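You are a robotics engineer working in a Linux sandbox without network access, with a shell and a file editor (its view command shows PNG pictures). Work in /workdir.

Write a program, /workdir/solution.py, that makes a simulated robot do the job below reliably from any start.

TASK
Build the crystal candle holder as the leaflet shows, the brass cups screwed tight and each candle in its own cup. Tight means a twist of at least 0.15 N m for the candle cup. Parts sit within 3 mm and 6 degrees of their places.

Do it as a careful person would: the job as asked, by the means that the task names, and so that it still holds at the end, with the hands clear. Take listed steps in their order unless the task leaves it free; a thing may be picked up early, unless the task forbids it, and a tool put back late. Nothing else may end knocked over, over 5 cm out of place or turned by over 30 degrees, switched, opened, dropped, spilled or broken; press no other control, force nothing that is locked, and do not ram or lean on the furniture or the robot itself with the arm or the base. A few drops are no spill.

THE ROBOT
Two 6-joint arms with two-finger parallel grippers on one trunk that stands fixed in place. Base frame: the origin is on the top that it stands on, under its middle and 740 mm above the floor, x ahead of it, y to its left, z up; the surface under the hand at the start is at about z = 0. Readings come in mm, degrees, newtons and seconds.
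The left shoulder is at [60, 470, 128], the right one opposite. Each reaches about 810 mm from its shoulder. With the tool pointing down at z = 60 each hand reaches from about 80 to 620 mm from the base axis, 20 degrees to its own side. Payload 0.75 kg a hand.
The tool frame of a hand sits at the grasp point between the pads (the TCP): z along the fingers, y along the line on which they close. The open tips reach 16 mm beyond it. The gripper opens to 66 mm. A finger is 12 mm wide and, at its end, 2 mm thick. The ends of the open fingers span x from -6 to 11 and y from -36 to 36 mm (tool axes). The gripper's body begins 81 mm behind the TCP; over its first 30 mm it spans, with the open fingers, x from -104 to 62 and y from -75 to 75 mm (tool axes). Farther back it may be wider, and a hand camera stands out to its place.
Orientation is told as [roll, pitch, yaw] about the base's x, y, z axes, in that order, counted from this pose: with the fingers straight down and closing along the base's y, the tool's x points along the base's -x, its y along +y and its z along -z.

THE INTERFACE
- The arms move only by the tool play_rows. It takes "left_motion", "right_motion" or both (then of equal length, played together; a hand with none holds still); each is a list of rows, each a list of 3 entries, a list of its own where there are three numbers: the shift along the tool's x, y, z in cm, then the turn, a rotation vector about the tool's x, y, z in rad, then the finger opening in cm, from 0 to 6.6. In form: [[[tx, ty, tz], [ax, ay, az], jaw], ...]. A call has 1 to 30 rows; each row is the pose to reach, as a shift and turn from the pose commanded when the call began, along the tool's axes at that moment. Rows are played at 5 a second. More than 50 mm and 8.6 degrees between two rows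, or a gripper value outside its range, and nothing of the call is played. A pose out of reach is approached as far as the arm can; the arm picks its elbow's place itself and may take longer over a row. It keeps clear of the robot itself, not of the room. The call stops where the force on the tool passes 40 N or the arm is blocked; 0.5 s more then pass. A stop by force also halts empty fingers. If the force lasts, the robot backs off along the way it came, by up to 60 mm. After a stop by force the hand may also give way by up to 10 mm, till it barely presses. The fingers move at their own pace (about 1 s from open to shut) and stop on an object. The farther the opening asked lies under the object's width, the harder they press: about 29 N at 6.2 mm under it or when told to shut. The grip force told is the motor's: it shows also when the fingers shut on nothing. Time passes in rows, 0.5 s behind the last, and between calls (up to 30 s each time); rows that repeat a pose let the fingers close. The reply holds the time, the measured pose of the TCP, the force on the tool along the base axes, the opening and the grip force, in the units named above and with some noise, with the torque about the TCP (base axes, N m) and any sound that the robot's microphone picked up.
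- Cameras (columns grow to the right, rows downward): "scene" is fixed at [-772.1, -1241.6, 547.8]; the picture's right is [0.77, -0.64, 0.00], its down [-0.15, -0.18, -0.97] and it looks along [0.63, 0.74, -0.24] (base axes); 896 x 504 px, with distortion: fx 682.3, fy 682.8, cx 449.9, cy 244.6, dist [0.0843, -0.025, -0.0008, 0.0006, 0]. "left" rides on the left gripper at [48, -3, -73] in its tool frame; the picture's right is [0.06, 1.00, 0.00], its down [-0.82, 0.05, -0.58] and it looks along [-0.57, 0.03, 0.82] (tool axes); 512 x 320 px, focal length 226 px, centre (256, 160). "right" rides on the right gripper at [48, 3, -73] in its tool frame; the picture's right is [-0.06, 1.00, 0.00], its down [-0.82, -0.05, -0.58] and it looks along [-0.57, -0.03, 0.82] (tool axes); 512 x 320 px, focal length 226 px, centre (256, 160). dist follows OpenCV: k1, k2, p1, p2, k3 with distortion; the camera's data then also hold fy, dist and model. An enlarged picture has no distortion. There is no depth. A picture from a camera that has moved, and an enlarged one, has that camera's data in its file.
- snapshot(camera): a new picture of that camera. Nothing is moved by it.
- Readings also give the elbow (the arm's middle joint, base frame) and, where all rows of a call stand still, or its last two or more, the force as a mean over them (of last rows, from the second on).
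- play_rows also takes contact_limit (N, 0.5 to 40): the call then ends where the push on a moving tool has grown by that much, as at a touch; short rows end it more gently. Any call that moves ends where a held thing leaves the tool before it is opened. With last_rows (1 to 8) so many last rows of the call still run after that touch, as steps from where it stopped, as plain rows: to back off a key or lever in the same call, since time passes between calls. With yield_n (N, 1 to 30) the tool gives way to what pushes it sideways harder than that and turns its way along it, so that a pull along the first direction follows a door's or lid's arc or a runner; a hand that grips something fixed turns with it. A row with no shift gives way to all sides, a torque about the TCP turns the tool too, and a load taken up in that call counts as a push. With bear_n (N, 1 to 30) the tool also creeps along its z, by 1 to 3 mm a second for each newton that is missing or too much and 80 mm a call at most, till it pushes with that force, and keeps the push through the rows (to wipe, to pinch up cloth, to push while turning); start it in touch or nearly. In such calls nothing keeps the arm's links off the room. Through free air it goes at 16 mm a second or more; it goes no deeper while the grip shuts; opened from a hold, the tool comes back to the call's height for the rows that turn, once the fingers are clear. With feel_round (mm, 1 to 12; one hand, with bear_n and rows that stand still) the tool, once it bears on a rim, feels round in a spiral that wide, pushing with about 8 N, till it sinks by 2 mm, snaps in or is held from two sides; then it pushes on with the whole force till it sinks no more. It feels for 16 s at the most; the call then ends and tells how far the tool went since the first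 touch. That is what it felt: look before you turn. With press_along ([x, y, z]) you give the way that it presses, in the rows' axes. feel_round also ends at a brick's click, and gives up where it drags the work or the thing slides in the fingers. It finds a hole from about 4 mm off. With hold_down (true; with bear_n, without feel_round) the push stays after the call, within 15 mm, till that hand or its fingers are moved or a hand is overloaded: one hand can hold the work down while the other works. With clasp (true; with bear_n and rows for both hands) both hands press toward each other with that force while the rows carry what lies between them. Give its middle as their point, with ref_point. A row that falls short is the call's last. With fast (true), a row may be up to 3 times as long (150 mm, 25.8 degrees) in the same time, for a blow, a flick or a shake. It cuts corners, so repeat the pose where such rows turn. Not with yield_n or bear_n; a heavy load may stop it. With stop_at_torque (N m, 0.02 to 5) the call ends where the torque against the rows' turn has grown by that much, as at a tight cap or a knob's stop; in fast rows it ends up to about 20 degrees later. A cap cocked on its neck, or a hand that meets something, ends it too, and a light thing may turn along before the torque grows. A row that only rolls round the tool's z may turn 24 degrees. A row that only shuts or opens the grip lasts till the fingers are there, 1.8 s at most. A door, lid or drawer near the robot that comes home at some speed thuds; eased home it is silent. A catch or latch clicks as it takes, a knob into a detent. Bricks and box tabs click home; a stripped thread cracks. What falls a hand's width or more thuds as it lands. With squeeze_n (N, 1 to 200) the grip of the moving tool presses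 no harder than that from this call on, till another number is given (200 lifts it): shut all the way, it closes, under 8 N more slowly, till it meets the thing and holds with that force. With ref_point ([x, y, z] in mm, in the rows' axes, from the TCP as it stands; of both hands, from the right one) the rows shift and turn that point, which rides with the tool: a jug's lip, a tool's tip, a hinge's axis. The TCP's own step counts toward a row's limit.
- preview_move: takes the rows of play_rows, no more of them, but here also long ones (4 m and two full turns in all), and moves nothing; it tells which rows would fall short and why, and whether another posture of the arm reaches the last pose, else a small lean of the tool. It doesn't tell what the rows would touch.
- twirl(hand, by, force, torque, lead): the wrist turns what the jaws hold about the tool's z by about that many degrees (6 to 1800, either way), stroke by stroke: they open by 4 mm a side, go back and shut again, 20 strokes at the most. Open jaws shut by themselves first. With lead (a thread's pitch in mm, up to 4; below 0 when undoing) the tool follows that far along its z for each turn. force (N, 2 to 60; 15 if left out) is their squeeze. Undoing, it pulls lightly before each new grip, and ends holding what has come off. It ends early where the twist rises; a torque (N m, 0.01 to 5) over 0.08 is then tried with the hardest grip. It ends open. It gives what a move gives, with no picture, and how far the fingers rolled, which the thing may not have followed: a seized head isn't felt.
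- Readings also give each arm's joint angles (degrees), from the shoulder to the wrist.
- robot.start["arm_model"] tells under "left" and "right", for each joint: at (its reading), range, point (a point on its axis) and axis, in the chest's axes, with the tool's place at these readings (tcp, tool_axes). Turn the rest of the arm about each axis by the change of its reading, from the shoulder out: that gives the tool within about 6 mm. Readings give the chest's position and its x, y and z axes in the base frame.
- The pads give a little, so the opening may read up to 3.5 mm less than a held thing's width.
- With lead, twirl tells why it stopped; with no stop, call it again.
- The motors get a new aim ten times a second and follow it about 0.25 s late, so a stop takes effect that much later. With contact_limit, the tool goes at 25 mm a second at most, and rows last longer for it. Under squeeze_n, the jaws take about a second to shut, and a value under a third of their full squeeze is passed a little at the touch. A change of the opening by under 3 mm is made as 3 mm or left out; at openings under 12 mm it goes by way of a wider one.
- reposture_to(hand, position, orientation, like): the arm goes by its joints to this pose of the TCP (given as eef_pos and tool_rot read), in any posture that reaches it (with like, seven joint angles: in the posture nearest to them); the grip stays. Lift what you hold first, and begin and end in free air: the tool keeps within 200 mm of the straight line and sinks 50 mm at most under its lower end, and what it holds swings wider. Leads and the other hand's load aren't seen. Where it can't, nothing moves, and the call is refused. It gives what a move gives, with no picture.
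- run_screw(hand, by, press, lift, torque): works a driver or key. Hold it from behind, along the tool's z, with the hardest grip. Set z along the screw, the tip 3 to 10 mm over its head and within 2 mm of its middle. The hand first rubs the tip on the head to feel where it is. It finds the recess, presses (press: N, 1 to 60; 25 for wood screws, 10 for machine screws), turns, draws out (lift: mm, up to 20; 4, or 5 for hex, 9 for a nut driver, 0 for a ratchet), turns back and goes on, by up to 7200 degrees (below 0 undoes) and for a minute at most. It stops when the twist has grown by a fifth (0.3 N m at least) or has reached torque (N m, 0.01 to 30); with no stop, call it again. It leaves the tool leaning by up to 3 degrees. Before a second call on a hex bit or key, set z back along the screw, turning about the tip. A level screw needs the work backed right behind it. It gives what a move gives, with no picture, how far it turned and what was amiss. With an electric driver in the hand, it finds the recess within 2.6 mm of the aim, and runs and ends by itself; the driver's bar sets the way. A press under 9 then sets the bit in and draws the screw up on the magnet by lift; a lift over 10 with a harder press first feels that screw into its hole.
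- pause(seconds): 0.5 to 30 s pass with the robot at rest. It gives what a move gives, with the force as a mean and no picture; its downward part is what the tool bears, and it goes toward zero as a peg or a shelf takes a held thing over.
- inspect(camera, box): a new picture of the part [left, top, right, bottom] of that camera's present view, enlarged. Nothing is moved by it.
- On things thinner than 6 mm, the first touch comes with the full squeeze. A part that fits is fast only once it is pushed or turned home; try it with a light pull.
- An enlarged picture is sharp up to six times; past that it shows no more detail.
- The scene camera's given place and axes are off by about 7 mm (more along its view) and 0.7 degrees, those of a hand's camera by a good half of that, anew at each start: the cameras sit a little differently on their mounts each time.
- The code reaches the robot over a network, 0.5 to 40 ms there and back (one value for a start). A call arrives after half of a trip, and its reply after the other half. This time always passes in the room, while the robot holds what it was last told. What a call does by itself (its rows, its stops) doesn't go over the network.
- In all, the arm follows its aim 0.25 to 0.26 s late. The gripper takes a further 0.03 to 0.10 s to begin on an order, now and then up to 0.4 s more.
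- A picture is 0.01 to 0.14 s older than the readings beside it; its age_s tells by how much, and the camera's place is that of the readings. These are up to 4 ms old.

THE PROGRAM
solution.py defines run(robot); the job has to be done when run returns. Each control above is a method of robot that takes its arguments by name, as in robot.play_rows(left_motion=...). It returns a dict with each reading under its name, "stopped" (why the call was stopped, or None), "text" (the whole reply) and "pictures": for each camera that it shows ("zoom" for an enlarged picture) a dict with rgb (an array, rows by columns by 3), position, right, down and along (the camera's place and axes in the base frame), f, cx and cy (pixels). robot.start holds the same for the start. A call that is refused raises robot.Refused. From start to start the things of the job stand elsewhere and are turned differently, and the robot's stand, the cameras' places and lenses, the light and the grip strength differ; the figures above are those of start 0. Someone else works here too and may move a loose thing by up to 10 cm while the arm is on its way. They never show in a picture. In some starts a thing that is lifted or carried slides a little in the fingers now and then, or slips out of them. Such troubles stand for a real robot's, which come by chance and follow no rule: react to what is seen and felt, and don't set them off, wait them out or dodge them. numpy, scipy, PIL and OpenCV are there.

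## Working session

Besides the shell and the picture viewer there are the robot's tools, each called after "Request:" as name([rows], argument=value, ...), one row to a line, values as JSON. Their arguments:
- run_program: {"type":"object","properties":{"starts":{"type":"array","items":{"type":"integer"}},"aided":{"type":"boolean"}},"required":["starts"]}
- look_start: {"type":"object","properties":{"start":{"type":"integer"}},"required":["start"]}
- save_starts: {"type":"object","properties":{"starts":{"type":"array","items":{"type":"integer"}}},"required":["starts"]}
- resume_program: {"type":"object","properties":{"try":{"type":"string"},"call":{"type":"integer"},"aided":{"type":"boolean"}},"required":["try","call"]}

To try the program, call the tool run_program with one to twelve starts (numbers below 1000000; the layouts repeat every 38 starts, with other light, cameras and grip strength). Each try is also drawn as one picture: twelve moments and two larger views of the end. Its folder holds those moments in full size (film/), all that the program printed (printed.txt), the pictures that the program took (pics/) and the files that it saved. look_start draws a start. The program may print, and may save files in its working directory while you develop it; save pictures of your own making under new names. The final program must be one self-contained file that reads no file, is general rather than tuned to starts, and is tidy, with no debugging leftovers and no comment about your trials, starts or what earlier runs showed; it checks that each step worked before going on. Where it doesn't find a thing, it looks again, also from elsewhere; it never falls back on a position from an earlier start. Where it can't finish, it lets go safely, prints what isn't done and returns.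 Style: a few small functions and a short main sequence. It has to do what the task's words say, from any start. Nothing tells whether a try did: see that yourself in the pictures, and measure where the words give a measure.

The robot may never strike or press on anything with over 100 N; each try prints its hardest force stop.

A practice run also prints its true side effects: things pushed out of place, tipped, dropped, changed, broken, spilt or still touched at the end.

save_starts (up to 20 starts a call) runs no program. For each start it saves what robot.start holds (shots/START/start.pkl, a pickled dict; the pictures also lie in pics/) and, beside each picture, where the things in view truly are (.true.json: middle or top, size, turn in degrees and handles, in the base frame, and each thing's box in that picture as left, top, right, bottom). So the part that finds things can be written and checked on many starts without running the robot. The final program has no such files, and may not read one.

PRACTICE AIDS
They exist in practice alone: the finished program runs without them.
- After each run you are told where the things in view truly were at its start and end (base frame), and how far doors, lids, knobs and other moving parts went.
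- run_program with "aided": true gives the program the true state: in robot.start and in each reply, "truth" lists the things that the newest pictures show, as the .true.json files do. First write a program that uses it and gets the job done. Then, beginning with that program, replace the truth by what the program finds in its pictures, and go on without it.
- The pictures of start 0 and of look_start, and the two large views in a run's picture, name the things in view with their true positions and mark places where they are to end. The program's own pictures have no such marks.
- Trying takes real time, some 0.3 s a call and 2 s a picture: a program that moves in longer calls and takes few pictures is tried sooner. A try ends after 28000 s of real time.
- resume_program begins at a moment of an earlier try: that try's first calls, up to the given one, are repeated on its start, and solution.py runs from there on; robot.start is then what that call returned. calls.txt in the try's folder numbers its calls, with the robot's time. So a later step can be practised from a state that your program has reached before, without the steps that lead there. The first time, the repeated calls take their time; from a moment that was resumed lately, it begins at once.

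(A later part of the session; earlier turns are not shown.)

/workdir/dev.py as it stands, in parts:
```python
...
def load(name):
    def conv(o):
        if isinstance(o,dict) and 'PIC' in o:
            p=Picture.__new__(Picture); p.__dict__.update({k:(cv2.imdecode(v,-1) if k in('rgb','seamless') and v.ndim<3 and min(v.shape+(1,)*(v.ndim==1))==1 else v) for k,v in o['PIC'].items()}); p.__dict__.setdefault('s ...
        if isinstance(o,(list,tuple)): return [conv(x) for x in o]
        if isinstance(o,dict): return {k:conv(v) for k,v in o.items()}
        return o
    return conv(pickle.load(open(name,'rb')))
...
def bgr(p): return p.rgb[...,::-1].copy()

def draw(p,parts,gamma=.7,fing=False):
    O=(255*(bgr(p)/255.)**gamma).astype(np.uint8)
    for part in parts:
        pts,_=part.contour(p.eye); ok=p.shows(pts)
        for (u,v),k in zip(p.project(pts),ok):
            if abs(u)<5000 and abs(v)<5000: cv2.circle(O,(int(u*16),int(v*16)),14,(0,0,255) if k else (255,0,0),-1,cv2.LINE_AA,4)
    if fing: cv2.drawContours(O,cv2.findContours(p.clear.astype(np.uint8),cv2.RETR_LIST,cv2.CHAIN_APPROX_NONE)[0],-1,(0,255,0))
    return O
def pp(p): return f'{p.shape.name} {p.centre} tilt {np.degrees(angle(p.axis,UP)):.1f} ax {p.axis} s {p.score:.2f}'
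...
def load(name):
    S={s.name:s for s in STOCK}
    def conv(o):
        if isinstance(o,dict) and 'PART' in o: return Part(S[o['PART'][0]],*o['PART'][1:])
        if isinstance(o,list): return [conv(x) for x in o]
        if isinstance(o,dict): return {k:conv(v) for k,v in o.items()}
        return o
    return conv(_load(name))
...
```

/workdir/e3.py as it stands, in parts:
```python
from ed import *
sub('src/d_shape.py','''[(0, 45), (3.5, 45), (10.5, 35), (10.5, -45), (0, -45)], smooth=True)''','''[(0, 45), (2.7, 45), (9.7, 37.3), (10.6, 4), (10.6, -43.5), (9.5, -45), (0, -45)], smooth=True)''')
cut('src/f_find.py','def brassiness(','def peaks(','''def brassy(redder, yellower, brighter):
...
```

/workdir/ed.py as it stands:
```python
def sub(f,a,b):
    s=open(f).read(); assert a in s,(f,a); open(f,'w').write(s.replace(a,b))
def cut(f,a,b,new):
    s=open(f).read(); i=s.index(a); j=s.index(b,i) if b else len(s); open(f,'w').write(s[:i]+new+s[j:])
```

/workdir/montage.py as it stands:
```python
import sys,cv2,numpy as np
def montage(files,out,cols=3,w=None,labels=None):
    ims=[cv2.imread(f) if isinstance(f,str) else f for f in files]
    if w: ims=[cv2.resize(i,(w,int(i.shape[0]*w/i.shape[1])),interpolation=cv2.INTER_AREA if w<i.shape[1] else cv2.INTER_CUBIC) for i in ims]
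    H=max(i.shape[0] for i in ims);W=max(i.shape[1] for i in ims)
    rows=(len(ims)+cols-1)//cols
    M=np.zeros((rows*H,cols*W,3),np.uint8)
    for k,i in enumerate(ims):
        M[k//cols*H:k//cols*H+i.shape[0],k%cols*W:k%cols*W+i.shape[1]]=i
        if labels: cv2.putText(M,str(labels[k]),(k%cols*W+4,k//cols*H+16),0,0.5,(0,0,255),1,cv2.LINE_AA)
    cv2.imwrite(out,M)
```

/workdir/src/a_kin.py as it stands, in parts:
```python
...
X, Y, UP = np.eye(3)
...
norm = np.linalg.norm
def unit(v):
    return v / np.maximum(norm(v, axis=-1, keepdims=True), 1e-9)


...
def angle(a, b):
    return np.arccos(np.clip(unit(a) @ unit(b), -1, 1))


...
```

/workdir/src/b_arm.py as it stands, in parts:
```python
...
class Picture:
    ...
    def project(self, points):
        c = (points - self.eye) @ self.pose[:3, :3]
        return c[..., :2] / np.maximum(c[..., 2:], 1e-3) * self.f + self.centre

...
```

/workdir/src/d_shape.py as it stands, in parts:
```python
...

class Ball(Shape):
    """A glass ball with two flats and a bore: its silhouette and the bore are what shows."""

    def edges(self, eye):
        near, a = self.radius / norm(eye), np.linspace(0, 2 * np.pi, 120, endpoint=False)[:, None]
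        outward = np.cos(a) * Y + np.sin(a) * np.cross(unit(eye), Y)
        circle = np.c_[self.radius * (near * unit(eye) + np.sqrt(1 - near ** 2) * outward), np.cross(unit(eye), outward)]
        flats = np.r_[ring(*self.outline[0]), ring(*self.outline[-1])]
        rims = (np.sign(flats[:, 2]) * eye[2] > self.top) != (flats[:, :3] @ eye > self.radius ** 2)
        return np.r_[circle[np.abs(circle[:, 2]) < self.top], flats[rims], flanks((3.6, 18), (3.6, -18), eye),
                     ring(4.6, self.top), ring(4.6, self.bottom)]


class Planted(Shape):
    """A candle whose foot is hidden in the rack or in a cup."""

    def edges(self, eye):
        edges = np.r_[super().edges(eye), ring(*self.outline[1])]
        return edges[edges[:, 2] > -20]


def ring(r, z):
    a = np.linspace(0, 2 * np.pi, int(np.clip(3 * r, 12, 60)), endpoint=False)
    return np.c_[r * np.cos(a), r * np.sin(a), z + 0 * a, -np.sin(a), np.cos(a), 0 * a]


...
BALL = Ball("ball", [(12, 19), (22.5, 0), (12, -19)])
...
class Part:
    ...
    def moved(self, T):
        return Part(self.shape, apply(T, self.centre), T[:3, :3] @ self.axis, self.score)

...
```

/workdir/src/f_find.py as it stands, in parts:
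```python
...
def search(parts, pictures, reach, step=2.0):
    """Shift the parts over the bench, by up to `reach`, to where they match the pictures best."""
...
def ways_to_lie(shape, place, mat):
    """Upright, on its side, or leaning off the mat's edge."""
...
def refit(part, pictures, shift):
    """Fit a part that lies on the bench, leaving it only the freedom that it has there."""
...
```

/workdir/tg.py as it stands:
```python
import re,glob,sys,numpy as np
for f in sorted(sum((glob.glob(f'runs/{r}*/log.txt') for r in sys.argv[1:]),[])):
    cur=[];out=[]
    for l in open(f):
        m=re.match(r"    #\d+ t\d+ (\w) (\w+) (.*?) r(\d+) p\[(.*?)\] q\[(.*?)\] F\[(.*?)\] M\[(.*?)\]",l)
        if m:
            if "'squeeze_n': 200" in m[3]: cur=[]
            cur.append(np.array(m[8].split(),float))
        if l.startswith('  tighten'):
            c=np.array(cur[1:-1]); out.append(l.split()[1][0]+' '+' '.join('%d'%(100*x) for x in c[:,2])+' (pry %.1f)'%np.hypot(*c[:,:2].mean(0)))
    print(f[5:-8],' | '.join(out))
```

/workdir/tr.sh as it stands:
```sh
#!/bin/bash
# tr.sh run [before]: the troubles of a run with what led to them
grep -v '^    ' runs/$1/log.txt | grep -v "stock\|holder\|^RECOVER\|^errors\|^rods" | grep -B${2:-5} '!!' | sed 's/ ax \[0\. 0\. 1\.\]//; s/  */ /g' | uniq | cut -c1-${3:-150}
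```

Request:
run_program(starts=[211,213,215,216,217,218])

```text
start 211: the program ran to its end; ended at 1331 s after 1247 calls; force stops 0; side effects: none; picture: runs/037_start211/film.png
truly, at the start (base frame, mm): crystal ball middle [333.0, 398.0, 19.0], turned -13.0 degrees; spool spacer middle [256.0, 57.0, 16.0], turned -116.0 degrees; crystal ball middle [97.0, 288.0, 19.0], turned -80.0 degrees; drip dish middle [220.0, -249.0, 16.0], turned -116.0 degrees; green candle middle [220.0, -57.0, 59.0], turned -90.0 degrees; crystal ball middle [371.0, 262.0, 28.0], turned -31.0 degrees; spool spacer middle [231.0, 332.0, 16.0], turned 93.0 degrees; crystal ball middle [105.0, 158.0, 19.0], turned 176.0 degrees; spool spacer middle [441.0, 278.0, 16.0], turned 10.0 degrees; crystal ball middle [408.0, 395.0, 19.0], turned 81.0 degrees; drip dish middle [315.0, -180.0, 16.0], turned -90.0 degrees; cream candle middle [220.0, -102.0, 59.0], turned -90.0 degrees; crystal ball middle [269.0, 222.0, 28.0], turned -179.0 degrees; drip dish middle [395.0, -238.0, 16.0], turned 40.0 degrees; pink candle middle [220.0, -12.0, 59.0], turned -90.0 degrees; candle cup middle [307.0, -255.0, 26.0], turned -153.0 degrees
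truly, at the end (base frame, mm): crystal ball middle [352.0, -74.0, 62.0], turned 121.0 degrees; crystal ball middle [351.0, 26.0, 166.0], turned -141.0 degrees; drip dish middle [351.0, 26.0, 192.0], turned 4.0 degrees; green candle middle [351.0, 126.0, 201.0], turned 16.0 degrees; crystal ball middle [352.0, 126.0, 114.0], turned -62.0 degrees; crystal ball middle [352.0, 26.0, 62.0], turned 146.0 degrees; spool spacer middle [352.0, 126.0, 88.0], turned 28.0 degrees; crystal ball middle [351.0, 126.0, 62.0], turned -159.0 degrees; drip dish middle [352.0, -74.0, 88.0], turned 120.0 degrees; cream candle middle [351.0, 26.0, 253.0], turned 15.0 degrees; crystal ball middle [351.0, 27.0, 114.0], turned 166.0 degrees; drip dish middle [351.0, 126.0, 140.0], turned -50.0 degrees; pink candle middle [351.0, -74.0, 149.0], turned 165.0 degrees; candle cup middle [351.0, 126.0, 158.0], turned -169.0 degrees; candle cup middle [351.0, 26.0, 210.0], turned -28.0 degrees; candle cup middle [351.0, -74.0, 106.0], turned 90.0 degrees
a ball is not where it was seen

start 213: the program ran to its end; ended at 1386 s after 1296 calls; force stops 0; side effects: none; picture: runs/037_start213/film.png
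truly, at the start (base frame, mm): crystal ball middle [203.0, 320.0, 28.0], turned -117.0 degrees; spool spacer middle [169.0, -196.0, 13.0], turned 131.0 degrees; crystal ball middle [210.0, 77.0, 28.0], turned 36.0 degrees; drip dish middle [230.0, -180.0, 16.0], turned -90.0 degrees; green candle middle [220.0, -57.0, 59.0], turned -90.0 degrees; crystal ball middle [356.0, 392.0, 19.0], turned 47.0 degrees; crystal ball middle [310.0, 230.0, 28.0], turned -90.0 degrees; spool spacer middle [123.0, 202.0, 7.0], turned -34.0 degrees; crystal ball middle [381.0, 262.0, 28.0], turned -15.0 degrees; drip dish middle [351.0, -211.0, 16.0], turned 142.0 degrees; cream candle middle [220.0, -102.0, 59.0], turned -90.0 degrees; crystal ball middle [544.0, 302.0, 19.0], turned 0.0 degrees; drip dish middle [530.0, -268.0, 7.0], turned 10.0 degrees; pink candle middle [220.0, -12.0, 59.0], turned -90.0 degrees; candle cup middle [271.0, -69.0, 26.0], turned 174.0 degrees; candle cup middle [117.0, -182.0, 17.0], turned 161.0 degrees
truly, at the end (base frame, mm): crystal ball middle [351.0, 126.0, 114.0], turned -133.0 degrees; spool spacer middle [351.0, 26.0, 88.0], turned 31.0 degrees; crystal ball middle [350.0, -75.0, 62.0], turned 80.0 degrees; drip dish middle [351.0, 25.0, 192.0], turned -136.0 degrees; green candle middle [351.0, 125.0, 201.0], turned 15.0 degrees; crystal ball middle [352.0, 25.0, 166.0], turned 130.0 degrees; spool spacer middle [351.0, 25.0, 140.0], turned 77.0 degrees; crystal ball middle [351.0, 125.0, 62.0], turned -122.0 degrees; spool spacer middle [351.0, 125.0, 88.0], turned 132.0 degrees; crystal ball middle [351.0, 25.0, 114.0], turned -45.0 degrees; drip dish middle [351.0, 125.0, 140.0], turned 144.0 degrees; cream candle middle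 [351.0, 25.0, 253.0], turned 16.0 degrees; crystal ball middle [351.0, 26.0, 62.0], turned 30.0 degrees; drip dish middle [351.0, -74.0, 88.0], turned 25.0 degrees; pink candle middle [350.0, -75.0, 149.0], turned 165.0 degrees; candle cup middle [351.0, 25.0, 210.0], turned 104.0 degrees
the left arm was stopped: stopped in row 2 (left hand): the held thing left the tool; the commanded pose is now the measured one

start 215: the program ran to its end; ended at 1228 s after 1034 calls; force stops 0; side effects: none; picture: runs/037_start215/film.png
truly, at the start (base frame, mm): crystal ball middle [269.0, 260.0, 28.0], turned -10.0 degrees; spool spacer middle [382.0, 318.0, 16.0], turned -59.0 degrees; crystal ball middle [44.0, 158.0, 19.0], turned 148.0 degrees; drip dish middle [179.0, -267.0, 16.0], turned 22.0 degrees; green candle middle [220.0, -57.0, 59.0], turned -90.0 degrees; spool spacer middle [191.0, 379.0, 7.0], turned 144.0 degrees; crystal ball middle [543.0, 343.0, 19.0], turned -155.0 degrees; spool spacer middle [303.0, 332.0, 16.0], turned -55.0 degrees; crystal ball middle [407.0, 218.0, 28.0], turned -41.0 degrees; drip dish middle [390.0, -173.0, 16.0], turned -116.0 degrees; cream candle middle [220.0, -102.0, 59.0], turned -90.0 degrees; drip dish middle [475.0, -261.0, 7.0], turned -160.0 degrees; pink candle middle [220.0, -12.0, 59.0], turned -90.0 degrees; candle cup middle [116.0, -52.0, 17.0], turned -54.0 degrees; candle cup middle [459.0, -331.0, 17.0], turned 2.0 degrees; candle cup middle [274.0, 40.0, 26.0], turned -82.0 degrees
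truly, at the end (base frame, mm): crystal ball middle [351.0, -76.0, 62.0], turned 125.0 degrees; spool spacer middle [350.0, 25.0, 140.0], turned -30.0 degrees; crystal ball middle [351.0, 125.0, 114.0], turned 132.0 degrees; drip dish middle [351.0, 25.0, 192.0], turned 96.0 degrees; green candle middle [350.0, 125.0, 201.0], turned 16.0 degrees; crystal ball middle [351.0, 24.0, 114.0], turned -19.0 degrees; spool spacer middle [351.0, 124.0, 88.0], turned -126.0 degrees; crystal ball middle [351.0, 25.0, 62.0], turned -141.0 degrees; spool spacer middle [350.0, 24.0, 88.0], turned -144.0 degrees; crystal ball middle [350.0, 124.0, 62.0], turned 34.0 degrees; drip dish middle [351.0, 125.0, 140.0], turned 170.0 degrees; cream candle middle [350.0, 24.0, 253.0], turned 15.0 degrees; crystal ball middle [350.0, 25.0, 166.0], turned -100.0 degrees; drip dish middle [350.0, -75.0, 88.0], turned 34.0 degrees; pink candle middle [351.0, -75.0, 149.0], turned 164.0 degrees; candle cup middle [351.0, 125.0, 158.0], turned 62.0 degrees

start 216: the program ran to its end; ended at 1625 s after 1512 calls; force stops 0; side effects: none; picture: runs/037_start216/film.png
truly, at the start (base frame, mm): crystal ball middle [146.0, 358.0, 19.0], turned 144.0 degrees; spool spacer middle [236.0, -201.0, 16.0], turned -142.0 degrees; crystal ball middle [289.0, 284.0, 28.0], turned -171.0 degrees; drip dish middle [489.0, -217.0, 7.0], turned -62.0 degrees; green candle middle [220.0, -57.0, 59.0], turned -90.0 degrees; crystal ball middle [538.0, 370.0, 19.0], turned 59.0 degrees; spool spacer middle [303.0, 205.0, 16.0], turned 85.0 degrees; crystal ball middle [326.0, 390.0, 19.0], turned -174.0 degrees; spool spacer middle [131.0, 274.0, 7.0], turned 126.0 degrees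; crystal ball middle [243.0, 174.0, 28.0], turned -152.0 degrees; drip dish middle [342.0, -185.0, 16.0], turned 164.0 degrees; cream candle middle [220.0, -102.0, 59.0], turned -90.0 degrees; crystal ball middle [115.0, 114.0, 19.0], turned -5.0 degrees; drip dish middle [78.0, -280.0, 7.0], turned 176.0 degrees; pink candle middle [220.0, -12.0, 59.0], turned -90.0 degrees; candle cup middle [97.0, -199.0, 17.0], turned -81.0 degrees
truly, at the end (base frame, mm): crystal ball middle [350.0, 25.0, 166.0], turned 4.0 degrees; crystal ball middle [350.0, 125.0, 114.0], turned 175.0 degrees; drip dish middle [350.0, 125.0, 140.0], turned -167.0 degrees; green candle middle [350.0, 125.0, 201.0], turned 15.0 degrees; crystal ball middle [350.0, 125.0, 62.0], turned 104.0 degrees; crystal ball middle [350.0, 26.0, 114.0], turned -66.0 degrees; crystal ball middle [350.0, 26.0, 62.0], turned -152.0 degrees; drip dish middle [351.0, 26.0, 192.0], turned 105.0 degrees; cream candle middle [350.0, 26.0, 253.0], turned 15.0 degrees; crystal ball middle [350.0, -74.0, 62.0], turned -94.0 degrees; drip dish middle [350.0, -74.0, 88.0], turned 8.0 degrees; pink candle middle [350.0, -74.0, 149.0], turned 165.0 degrees; candle cup middle [350.0, 126.0, 158.0], turned -8.0 degrees; candle cup middle [350.0, 26.0, 210.0], turned 84.0 degrees; candle cup middle [350.0, -74.0, 106.0], turned -5.0 degrees
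a spool is not where it was seen
the right arm was stopped: stopped in row 8 (right hand): the held thing left the tool; the commanded pose is now the measured one

start 217: the program ran to its end; ended at 1757 s after 1886 calls; force stops 0; side effects: none; picture: runs/037_start217/film.png
truly, at the start (base frame, mm): crystal ball middle [196.0, 397.0, 22.0], turned -65.0 degrees; spool spacer middle [318.0, 217.0, 16.0], turned -158.0 degrees; crystal ball middle [399.0, 331.0, 28.0], turned 31.0 degrees; drip dish middle [343.0, -264.0, 16.0], turned 55.0 degrees; green candle middle [220.0, -57.0, 59.0], turned -90.0 degrees; crystal ball middle [393.0, 236.0, 28.0], turned -163.0 degrees; spool spacer middle [262.0, 150.0, 16.0], turned -66.0 degrees; crystal ball middle [329.0, 417.0, 19.0], turned -1.0 degrees; spool spacer middle [131.0, -182.0, 7.0], turned -71.0 degrees; crystal ball middle [52.0, 141.0, 19.0], turned 79.0 degrees; drip dish middle [315.0, -180.0, 16.0], turned -90.0 degrees; cream candle middle [220.0, -102.0, 59.0], turned -90.0 degrees; crystal ball middle [566.0, 301.0, 19.0], turned 77.0 degrees; drip dish middle [230.0, -197.0, 16.0], turned 78.0 degrees; pink candle middle [220.0, -12.0, 59.0], turned -90.0 degrees; candle cup middle [508.0, -231.0, 17.0], turned -137.0 degrees
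truly, at the end (base frame, mm): crystal ball middle [352.0, 25.0, 166.0], turned 59.0 degrees; spool spacer middle [352.0, 125.0, 88.0], turned -159.0 degrees; crystal ball middle [352.0, 24.0, 114.0], turned -90.0 degrees; drip dish middle [352.0, 124.0, 140.0], turned -50.0 degrees; green candle middle [351.0, 125.0, 201.0], turned 15.0 degrees; crystal ball middle [351.0, -75.0, 62.0], turned -179.0 degrees; spool spacer middle [352.0, 25.0, 88.0], turned -96.0 degrees; crystal ball middle [352.0, 125.0, 114.0], turned -31.0 degrees; spool spacer middle [351.0, 25.0, 140.0], turned -26.0 degrees; crystal ball middle [352.0, 125.0, 62.0], turned -101.0 degrees; drip dish middle [351.0, -75.0, 88.0], turned -150.0 degrees; cream candle middle [351.0, 25.0, 253.0], turned 16.0 degrees; crystal ball middle [352.0, 25.0, 62.0], turned 122.0 degrees; drip dish middle [352.0, 25.0, 192.0], turned 153.0 degrees; pink candle middle [351.0, -75.0, 149.0], turned 165.0 degrees; candle cup middle [351.0, -75.0, 106.0], turned -90.0 degrees
no ball is within reach
the ball does not go on
the ball does not go on

start 218: the program ran to its end; ended at 1537 s after 1511 calls; force stops 0; side effects: none; picture: runs/037_start218/film.png
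truly, at the start (base frame, mm): crystal ball middle [177.0, 299.0, 19.0], turned 81.0 degrees; spool spacer middle [118.0, 122.0, 7.0], turned -123.0 degrees; crystal ball middle [239.0, 452.0, 19.0], turned 35.0 degrees; drip dish middle [343.0, -232.0, 16.0], turned -112.0 degrees; green candle middle [270.0, -7.0, 59.0], turned -90.0 degrees; crystal ball middle [448.0, 434.0, 19.0], turned -100.0 degrees; spool spacer middle [362.0, 344.0, 16.0], turned -47.0 degrees; crystal ball middle [283.0, 253.0, 28.0], turned 146.0 degrees; spool spacer middle [283.0, 138.0, 16.0], turned 166.0 degrees; crystal ball middle [635.0, 325.0, 19.0], turned 35.0 degrees; drip dish middle [119.0, -92.0, 7.0], turned -127.0 degrees; cream candle middle [270.0, -52.0, 59.0], turned -90.0 degrees; crystal ball middle [462.0, 310.0, 28.0], turned 135.0 degrees; drip dish middle [547.0, -226.0, 7.0], turned -84.0 degrees; pink candle middle [270.0, 38.0, 59.0], turned -90.0 degrees; candle cup middle [127.0, -206.0, 17.0], turned -29.0 degrees
truly, at the end (base frame, mm): crystal ball middle [401.0, 76.0, 166.0], turned 4.0 degrees; spool spacer middle [401.0, 76.0, 88.0], turned 41.0 degrees; crystal ball middle [401.0, 175.0, 114.0], turned -69.0 degrees; drip dish middle [400.0, -24.0, 88.0], turned 159.0 degrees; green candle middle [401.0, 176.0, 201.0], turned 15.0 degrees; crystal ball middle [400.0, -24.0, 62.0], turned 151.0 degrees; spool spacer middle [401.0, 76.0, 140.0], turned 134.0 degrees; crystal ball middle [401.0, 176.0, 62.0], turned 93.0 degrees; spool spacer middle [401.0, 176.0, 88.0], turned -9.0 degrees; crystal ball middle [401.0, 76.0, 62.0], turned 50.0 degrees; drip dish middle [401.0, 76.0, 192.0], turned 27.0 degrees; cream candle middle [400.0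, 75.0, 253.0], turned -105.0 degrees; crystal ball middle [401.0, 76.0, 114.0], turned -165.0 degrees; drip dish middle [401.0, 176.0, 140.0], turned 18.0 degrees; pink candle middle [400.0, -25.0, 149.0], turned -105.0 degrees; candle cup middle [401.0, 176.0, 158.0], turned 42.0 degrees
the ball does not go on
the left arm was stopped: out of reach
```

```bash
cd /workdir; for n in 217 218; do echo == $n; ./tr.sh 037_start$n 6 170; done; python tg.py 037; grep -v '^    ' runs/037_start217/log.txt | grep 'stock ball\|STEP ball\|RECOVER' | cut -c1-100
```

```text
== 217
 locate spool [ 124.4 -182. 7.2] s 0.62 moved [-0.67 0.14 0.08]
 locate spool [ 124.7 -181.9 7. ] s 0.53 moved [ 0.23 0.11 -0.21]
 in hand spool [-1.6 -0.3 13.5] ax [ 0.5 0.01 -0.87] s 0.62 moved [ 0.36 -0.26 -0.01] [0.51 0.25 0.29] world spool [345.9 24.4 226.3] ax [-0. -0.01 1. ] s 0.62
 seat spool [344. 25.9 139.5] ax [-0.01 -0.03 1. ] s 0.42 off [-0.09 0.75 0.03]
STEP ball tall call 385 real 450
 plan 0.75 left ball [189.4 397.3 22.3] ax [-0. -0.87 0.5 ] s 0.25 slant 25 -> [344.1 25.1 165.5]
 !! locate: 
 !! take: 
 plan 0.95 left ball [188.9 398. 19.6] s 0.36 slant 15 -> [344.1 25.1 165.5]
 locate ball [189.8 397.3 20.4] s 0.34 moved [ 0.93 -0.66 0.81]
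 !! locate: 
 !! take: 
 plan 0.71 left ball [189.8 397.3 22.1] ax [-0.05 -0.86 0.52] s 0.35 slant 25 -> [344.1 25.1 165.5]
 !! locate: 
 !! take: 
 plan 0.95 left ball [189. 397.8 19.6] s 0.36 slant 15 -> [344.1 25.1 165.5]
 !! locate: 
 !! take: 
 !! choose: no ball is within reach
 seat ball [345. 24.7 165.8] ax [ 0.04 -0.04 1. ] s 0.11 off [ 0.65 -0.46 0.34]
 plan 0.68 left ball [189.8 397.3 22.2] ax [-0.03 -0.88 0.48] s 0.26 slant 25 -> [344.4 25.1 165.5]
 !! locate: 
 !! take: 
 plan 0.86 left ball [188.9 398.3 19.2] s 0.38 slant 15 -> [344.4 25.1 165.5]
 locate ball [190. 397.3 20.2] s 0.33 moved [ 1.08 -1.01 1.09]
 locate ball [190.2 397.2 20.9] s 0.33 moved [ 0.15 -0.05 0.62]
 in hand ball [0.6 0.1 3.8] ax [ 0.24 -0. -0.97] s 0.39 moved [ 1.55 0.11 -0.07] [-0.3 1.51 -0.08] world ball [346.1 26.9 237.1] ax [-0.02 0. 1. ] s 0.39
FEEL
 !! put: the ball does not go on
 in hand ball [2.4 0.1 1.4] ax [ 0.23 -0.01 -0.97] s 0.39 moved [ 1.78 -0.03 -2.4 ] [-0.54 0.44 -0.13] world ball [355.7 25.7 235.7] ax [-0.03 0.03 1. ] s 0.39
 in hand ball [1.8 0.2 1.8] ax [ 0.23 -0.02 -0.97] s 0.42 moved [-0.67 0.09 0.44] [-0.36 -0.38 -0.08] world ball [131.9 88.7 36.7] ax [-0.01 -0. 1. ] s 0.42
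 seat ball [346. 24.5 165.4] ax [ 0.09 -0.03 1. ] s 0.12 off [ 1.68 -0.59 -0.1 ]
 plan 0.79 left ball [130.1 90.5 21.7] ax [ 0.07 -0.79 0.61] s 0.22 slant 25 -> [344.4 25.1 165.5]
 !! locate: 
 !! take: 
 plan 0.85 left ball [130.3 90.7 19. ] s 0.30 slant 25 -> [344.4 25.1 165.5]
 !! locate: 
 !! take: 
 plan 0.58 right ball [129.6 90.3 21.5] ax [-0.49 -0.63 0.61] s 0.32 slant 55 -> [344.4 25.1 165.5]
 !! locate: 
 !! take: 
 plan 0.78 left ball [130.3 90.7 21.8] ax [0.6 0.6 0.53] s 0.30 slant 55 -> [344.4 25.1 165.5]
 !! locate: 
 !! take: 
 plan 0.94 left ball [130.9 90.7 18.9] s 0.32 slant 15 -> [344.4 25.1 165.5]
 locate ball [130.1 90.9 18.7] s 0.30 moved [-0.75 0.16 -0.26]
 locate ball [130.2 90.8 18.7] s 0.31 moved [ 0.02 -0.09 0. ]
 in hand ball [ 1.6 -0. 4.1] ax [ 0.25 0.02 -0.97] s 0.43 moved [ 1.06 -0.02 -2.18] [0.95 0.22 0.25] world ball [344.4 24.9 239.4] ax [-0. -0.02 1. ] s 0.43
FEEL
 !! put: the ball does not go on
== 218
 seat ball [404.2 75.3 62. ] ax [-0.01 -0. 1. ] s 0.40 off [ 0.47 -0.28 0.49]
STEP ball medium call 183 real 188
 plan 0.88 left ball [286.5 253.8 28.2] s 0.35 slant 35 -> [403.7 175.5 61.5]
 locate ball [286.8 253.6 27.8] s 0.48 moved [ 0.36 -0.21 -0.4 ]
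 locate ball [286.8 253.6 27.8] s 0.52 moved [-0.06 0.02 -0.04]
 in hand ball [14.1 -0. 24.9] ax [-0.51 -0. -0.86] s 0.30 moved [14.18 -0.03 19.13] [-0.08 -4.11 0.07] world ball [403.9 176.5 161. ] ax [-0.07 0.02 1. ] s 0.30
 !! put: the ball does not go on
 seat ball [403.1 176. 62.1] ax [-0.04 0. 1. ] s 0.28 off [-0.59 0.46 0.61]
STEP ball short call 408 real 339
 plan 0.96 left ball [242.9 452.1 19.4] s 0.25 slant 25 -> [403.7 -24.4 61.5]
 locate ball [242.3 451.3 18.2] s 0.34 moved [-0.58 -0.73 -1.2 ]
 locate ball [242.5 451.1 17.9] s 0.33 moved [ 0.16 -0.22 -0.3 ]
 !! take: the left arm was stopped: out of reach
037_start211 T 26 28 (pry 0.1) | T 21 22 30 (pry 0.2) | T 24 25 23 24 28 (pry 0.1)
037_start213 T 23 24 27 36 (pry 0.2) | F 8 10 8 8 8 8 11 11 10 8 10 5 8 5 (pry 0.2) | T 22 22 27 28 (pry 0.0) | T 12 22 19 22 26 24 28 (pry 0.0)
037_start215 T 13 22 21 24 26 28 (pry 0.1) | T 20 24 25 31 (pry 0.0) | T 15 23 27 27 28 (pry 0.1)
037_start216 T 26 26 34 (pry 0.0) | T 24 28 (pry 0.1) | T 22 25 24 22 28 (pry 0.2)
037_start217 T 24 28 (pry 0.1) | T 20 21 28 (pry 0.1) | T 20 20 21 24 27 28 (pry 0.0)
037_start218 T 30 (pry 0.1) | T 12 24 28 (pry 0.0) | T 21 23 23 26 28 (pry 0.1)
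  stock ball [393.  330.9  28. ] ax [0. 0. 1.] s 0.38
  stock ball [387.2 236.   28. ] ax [0. 0. 1.] s 0.36
  stock ball [559.9 300.9  19.6] ax [0. 0. 1.] s 0.30
  stock ball [189.4 397.3  22.3] ax [-0.   -0.87  0.5 ] s 0.25
  stock ball [323.1 416.4  18.6] ax [0. 0. 1.] s 0.23
  stock ball [ 46.1 141.6  19.3] ax [0. 0. 1.] s 0.14
STEP ball tall call 156 real 129
STEP ball medium call 188 real 191
STEP ball short call 213 real 235
STEP ball tall call 292 real 336
STEP ball medium call 327 real 386
STEP ball tall call 385 real 450
RECOVER
  stock ball [189.8 397.3  22.2] ax [-0.03 -0.88  0.48] s 0.26
RECOVER
  stock ball [130.1  90.5  21.7] ax [ 0.07 -0.79  0.61] s 0.22
RECOVER
  stock ball [133.6  92.4  22.3] ax [0.61 0.77 0.18] s 0.26
RECOVER
```

```bash
cd /workdir; ls runs/037_start217/looks | sed -n '/^039/,/^13/p' | tr '\n' ' '; cat > vb.py <<'E'
from dev import *
ims=[]
for f in sys.argv[1:]:
    D=load(f); p=D['pics'][-1]; h,w=p.rgb.shape[:2]
    part=D['out'].moved(p.tool) if 'hand' in f else D['part']
    u,v=p.project(part.centre); r=p.f*28/norm(part.centre-p.eye); s=190/r
    ims.append(cv2.putText(cv2.warpAffine(bgr(p),np.array([[s,0,190-s*u],[0,s,190-s*v]]),(380,380),flags=cv2.INTER_CUBIC),f.split('/')[-1][:-4],(5,20),0,.6,(0,0,255),2))
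while len(ims)%4: ims.append(0*ims[0])
cv2.imwrite('v/m.png',np.vstack([np.hstack(ims[k:k+4]) for k in range(0,len(ims),4)]))
E
```

```text
(no output)
```

```bash
cd /workdir; ls runs/037_start217/looks | awk -F_ '$1>385 && $1<1200' | tr '\n' ' '; python vb.py $(ls runs/037_start217/looks/* | awk -F'looks/' '{split($2,a,"_"); if (a[1]+0>385 && a[1]+0<1200 && $2 !~ /seat/) print}' | head -20)
```

```text
0429_locate.pkl 0432_locate.pkl 0434_locate.pkl 0470_locate.pkl 0473_locate.pkl 0751_locate.pkl 0754_locate.pkl 0756_locate.pkl 0762_hand.pkl 0776_hand.pkl 0779_hand.pkl 0982_locate.pkl 0985_locate.pkl 0992_locate.pkl 0998_locate.pkl 1001_locate.pkl 1003_locate.pkl 1011_hand.pkl 1024_hand.pkl 1027_hand.pkl 
```

View /workdir/v/m.png

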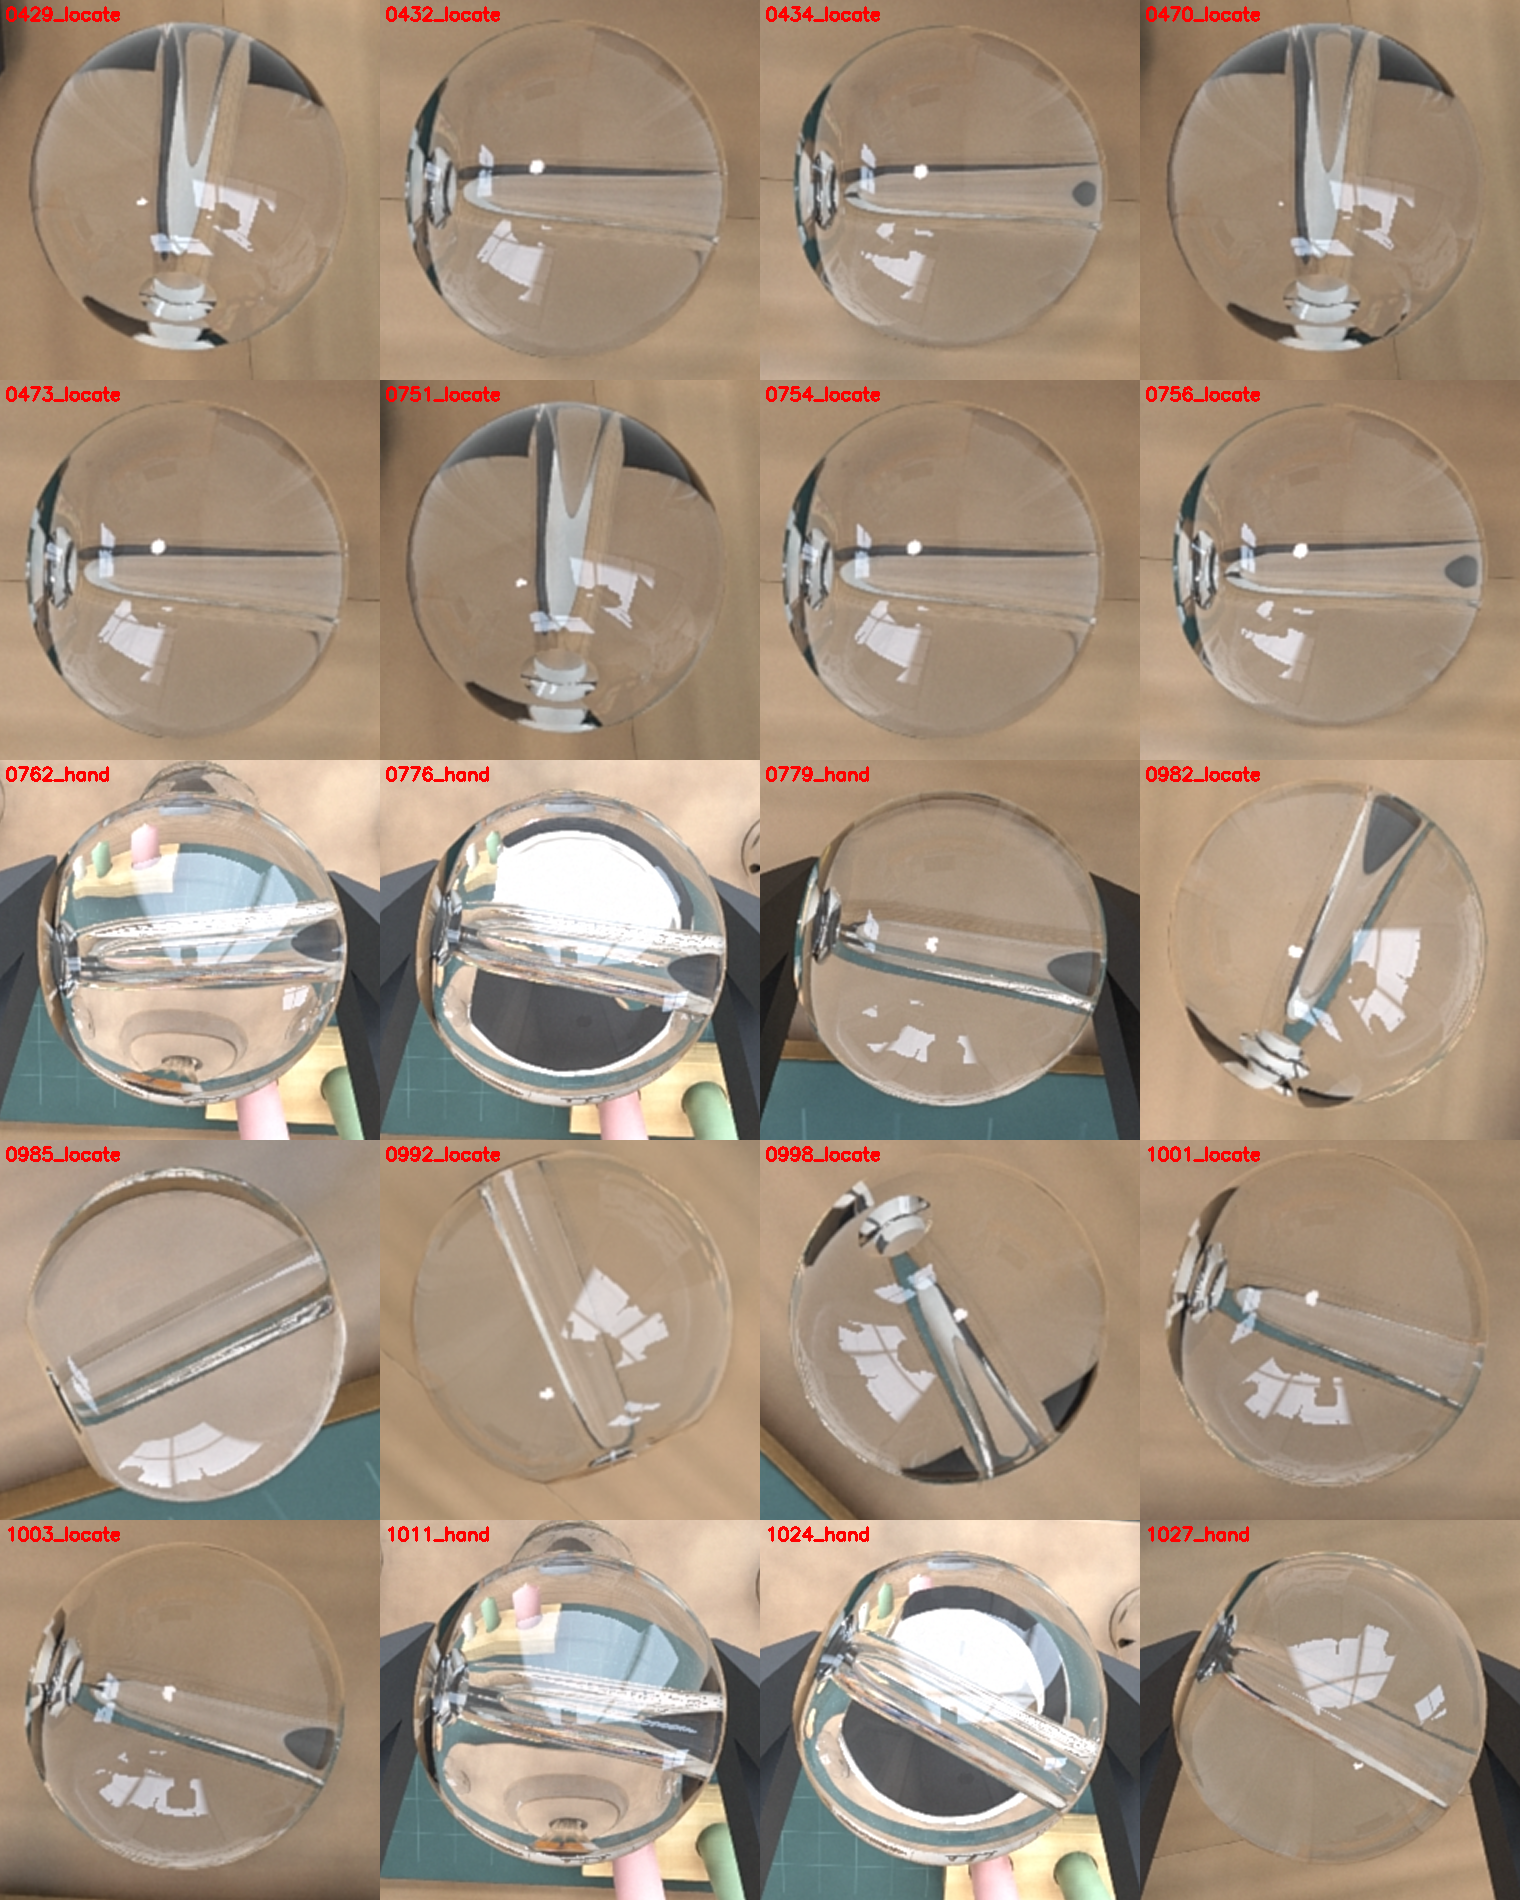

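```bash
cd /workdir; cp src/d_shape.py /tmp/d_old.py; cat iht.py; python - <<'E'
from ed import *
cut('src/d_shape.py','class Ball(Shape):','class Planted','''class Ball(Shape):
    """A glass ball with two flats: its silhouette, the near mouth of its bore and the bore's refracted sides show."""

    def edges(self, eye):
        near, a = self.radius / norm(eye), np.linspace(0, 2 * np.pi, 120, endpoint=False)[:, None]
        outward = np.cos(a) * Y + np.sin(a) * np.cross(unit(eye), Y)
        circle = np.c_[self.radius * (near * unit(eye) + np.sqrt(1 - near ** 2) * outward), np.cross(unit(eye), outward)]
        flats = np.r_[ring(*self.outline[0]), ring(*self.outline[-1])]
        rims = (np.sign(flats[:, 2]) * eye[2] > self.top) != (flats[:, :3] @ eye > self.radius ** 2)
        mouths = np.r_[ring(4.6, self.top), ring(4.6, self.bottom)]
        edges = np.r_[circle[np.abs(circle[:, 2]) < self.top], flats[rims], self.bore(eye),
                      mouths[np.sign(mouths[:, 2]) * eye[2] > self.top]]
        return np.r_[edges, np.zeros((max(0, PAD - len(edges)), 6))]  # blanks, so that every view scores alike

    def bore(self, eye, radius=3.6, index=1.5):
        """Where the sides of the bore seem to be."""
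        along, slope = np.linspace(-19, 19, NB), angle(eye, UP)
        slopes = slope - np.arcsin(along / self.radius) + np.arcsin(along / self.radius / index) + along / norm(eye)
        side = np.outer(along, np.cross(unit(eye), Y)) + np.outer(index * radius * np.sin(slopes) / max(np.sin(slope), 0.2), Y)
        side = np.c_[side, unit(np.gradient(side, axis=0))][np.abs(along) < 17 * index * np.sin(slopes)]
        return np.r_[side, side * [1, -1, 1, 1, -1, 1]]


PAD,NB=170,20
''')
E
cat > t.py <<'E'
from dev import *
fs=[f'runs/037_start217/looks/{n:04d}_locate.pkl' for n in(429,432,434,756,982,985,992,998,1003)]+[f'runs/036_start205/looks/{n:04d}_locate.pkl' for n in(332,334,337)]+[f'runs/036_start207/looks/{n:04d}_locate.pkl' for n in(554,556)]+[f'runs/036_start199/looks/{n:04d}_locate.pkl' for n in(163,165)]
ims=[]
for f in fs:
    D=load(f); part=D['part']; pics=D['pics']; p=pics[-1]
    rough=[search([w],pics,10,.7)[0] for w in ways_to_lie(BALL,part.centre[:2],D['mat'])]
    up=refit([r for r in rough if r.axis[2]==1][0],pics,1.5)
    ly=max((refit(r,pics,1.5) for r in sorted([r for r in rough if r.axis[2]<1],key=merit,reverse=True)[:4]),key=merit)
    print(f[-15:-11],'up %.2f'%up.score,pp(ly))
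    b=max(up,ly,key=merit); u,v=p.project(b.centre); r=p.f*28/norm(b.centre-p.eye); s=150/r
    ims.append(cv2.warpAffine(draw(p,[b]),np.array([[s,0,150-s*u],[0,s,150-s*v]]),(300,300),flags=cv2.INTER_CUBIC))
cv2.imwrite('v/m.png',np.vstack([np.hstack(ims[k:k+4]) for k in range(0,len(ims),4)]))
E
python t.py
```

```text
from dev import *
from multiprocessing import Pool
def job(f):
    D=load(f); p=D['pics'][0]; a=fake(p.side); a.held=D['held']
    a.look_at=lambda *x:p; a.pose=lambda:p.tool; a.width=lambda:2*a.held.shape.radius-1
    look_in_hand(a); o,n=D['out'],a.held
    return f,n.shape.name,o.score,n.score,n.centre-o.centre,np.degrees(angle(n.axis,o.axis)),n.centre-D['held'].centre,np.degrees(angle(n.axis,D['held'].axis))
if __name__=='__main__':
    fs=sorted(f for pat in sys.argv[1:] for f in glob.glob(f'runs/{pat}*/looks/*hand.pkl'))
    R=Pool(2).map(job,fs)
    for k in('ball','spool','dish','cup','candle'):
        r=[x for x in R if x[1]==k]; print(k,len(r),'old',np.percentile([x[2] for x in r],[0,10,50]),'new',np.percentile([x[3] for x in r],[0,10,50]))
    for x in R:
        if norm(x[4])>1.3 or x[5]>4: print(x[0][5:],x[1],f'{x[2]:.2f}->{x[3]:.2f}',x[4].round(1),round(x[5]),'vs expected',x[6].round(1),round(x[7]))
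0429 up 0.34 ball [188.86 397.2   21.94] tilt 69.9 ax [-0.52 -0.78  0.34] s 0.33
0432 up 0.25 ball [189.87 397.36  21.65] tilt 51.9 ax [-0.45 -0.65  0.62] s 0.32
0434 up 0.27 ball [189.81 397.33  21.98] tilt 56.2 ax [ 0.08 -0.83  0.56] s 0.30
0756 up 0.26 ball [190.04 397.34  21.8 ] tilt 62.4 ax [0.2  0.86 0.46] s 0.30
0982 up 0.27 ball [130.06  90.44  21.05] tilt 50.8 ax [ 0.77 -0.1   0.63] s 0.24
0985 up 0.29 ball [129.73  90.5   21.43] tilt 65.4 ax [-0.22 -0.88  0.42] s 0.44
0992 up 0.25 ball [130.34  90.72  21.96] tilt 55.5 ax [-0.47 -0.67  0.57] s 0.26
0998 up 0.28 ball [129.98  89.96  21.55] tilt 55.2 ax [ 0.06 -0.82  0.57] s 0.29
1003 up 0.26 ball [129.8   90.2   21.61] tilt 50.5 ax [0.58 0.51 0.64] s 0.28
0332 up 0.50 ball [194.37 251.43  31.48] tilt 85.0 ax [0.51 0.85 0.09] s 0.28
0334 up 0.46 ball [196.19 250.9   29.69] tilt 51.2 ax [-0.41 -0.66  0.63] s 0.26
0337 up 0.43 ball [195.66 250.85  31.69] tilt 78.9 ax [-0.86  0.47  0.19] s 0.27
0554 up 0.39 ball [296.34 405.52  21.46] tilt 45.1 ax [-0.46 -0.54  0.71] s 0.23
0556 up 0.27 ball [296.79 405.43  21.27] tilt 93.8 ax [ 0.07  1.   -0.07] s 0.17
0163 up 0.15 ball [ 95.42 115.13  21.56] tilt 90.5 ax [ 0.33  0.94 -0.01] s 0.17
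0165 up 0.22 ball [ 92.94 111.66  22.55] tilt 56.8 ax [0.66 0.51 0.55] s 0.09
```

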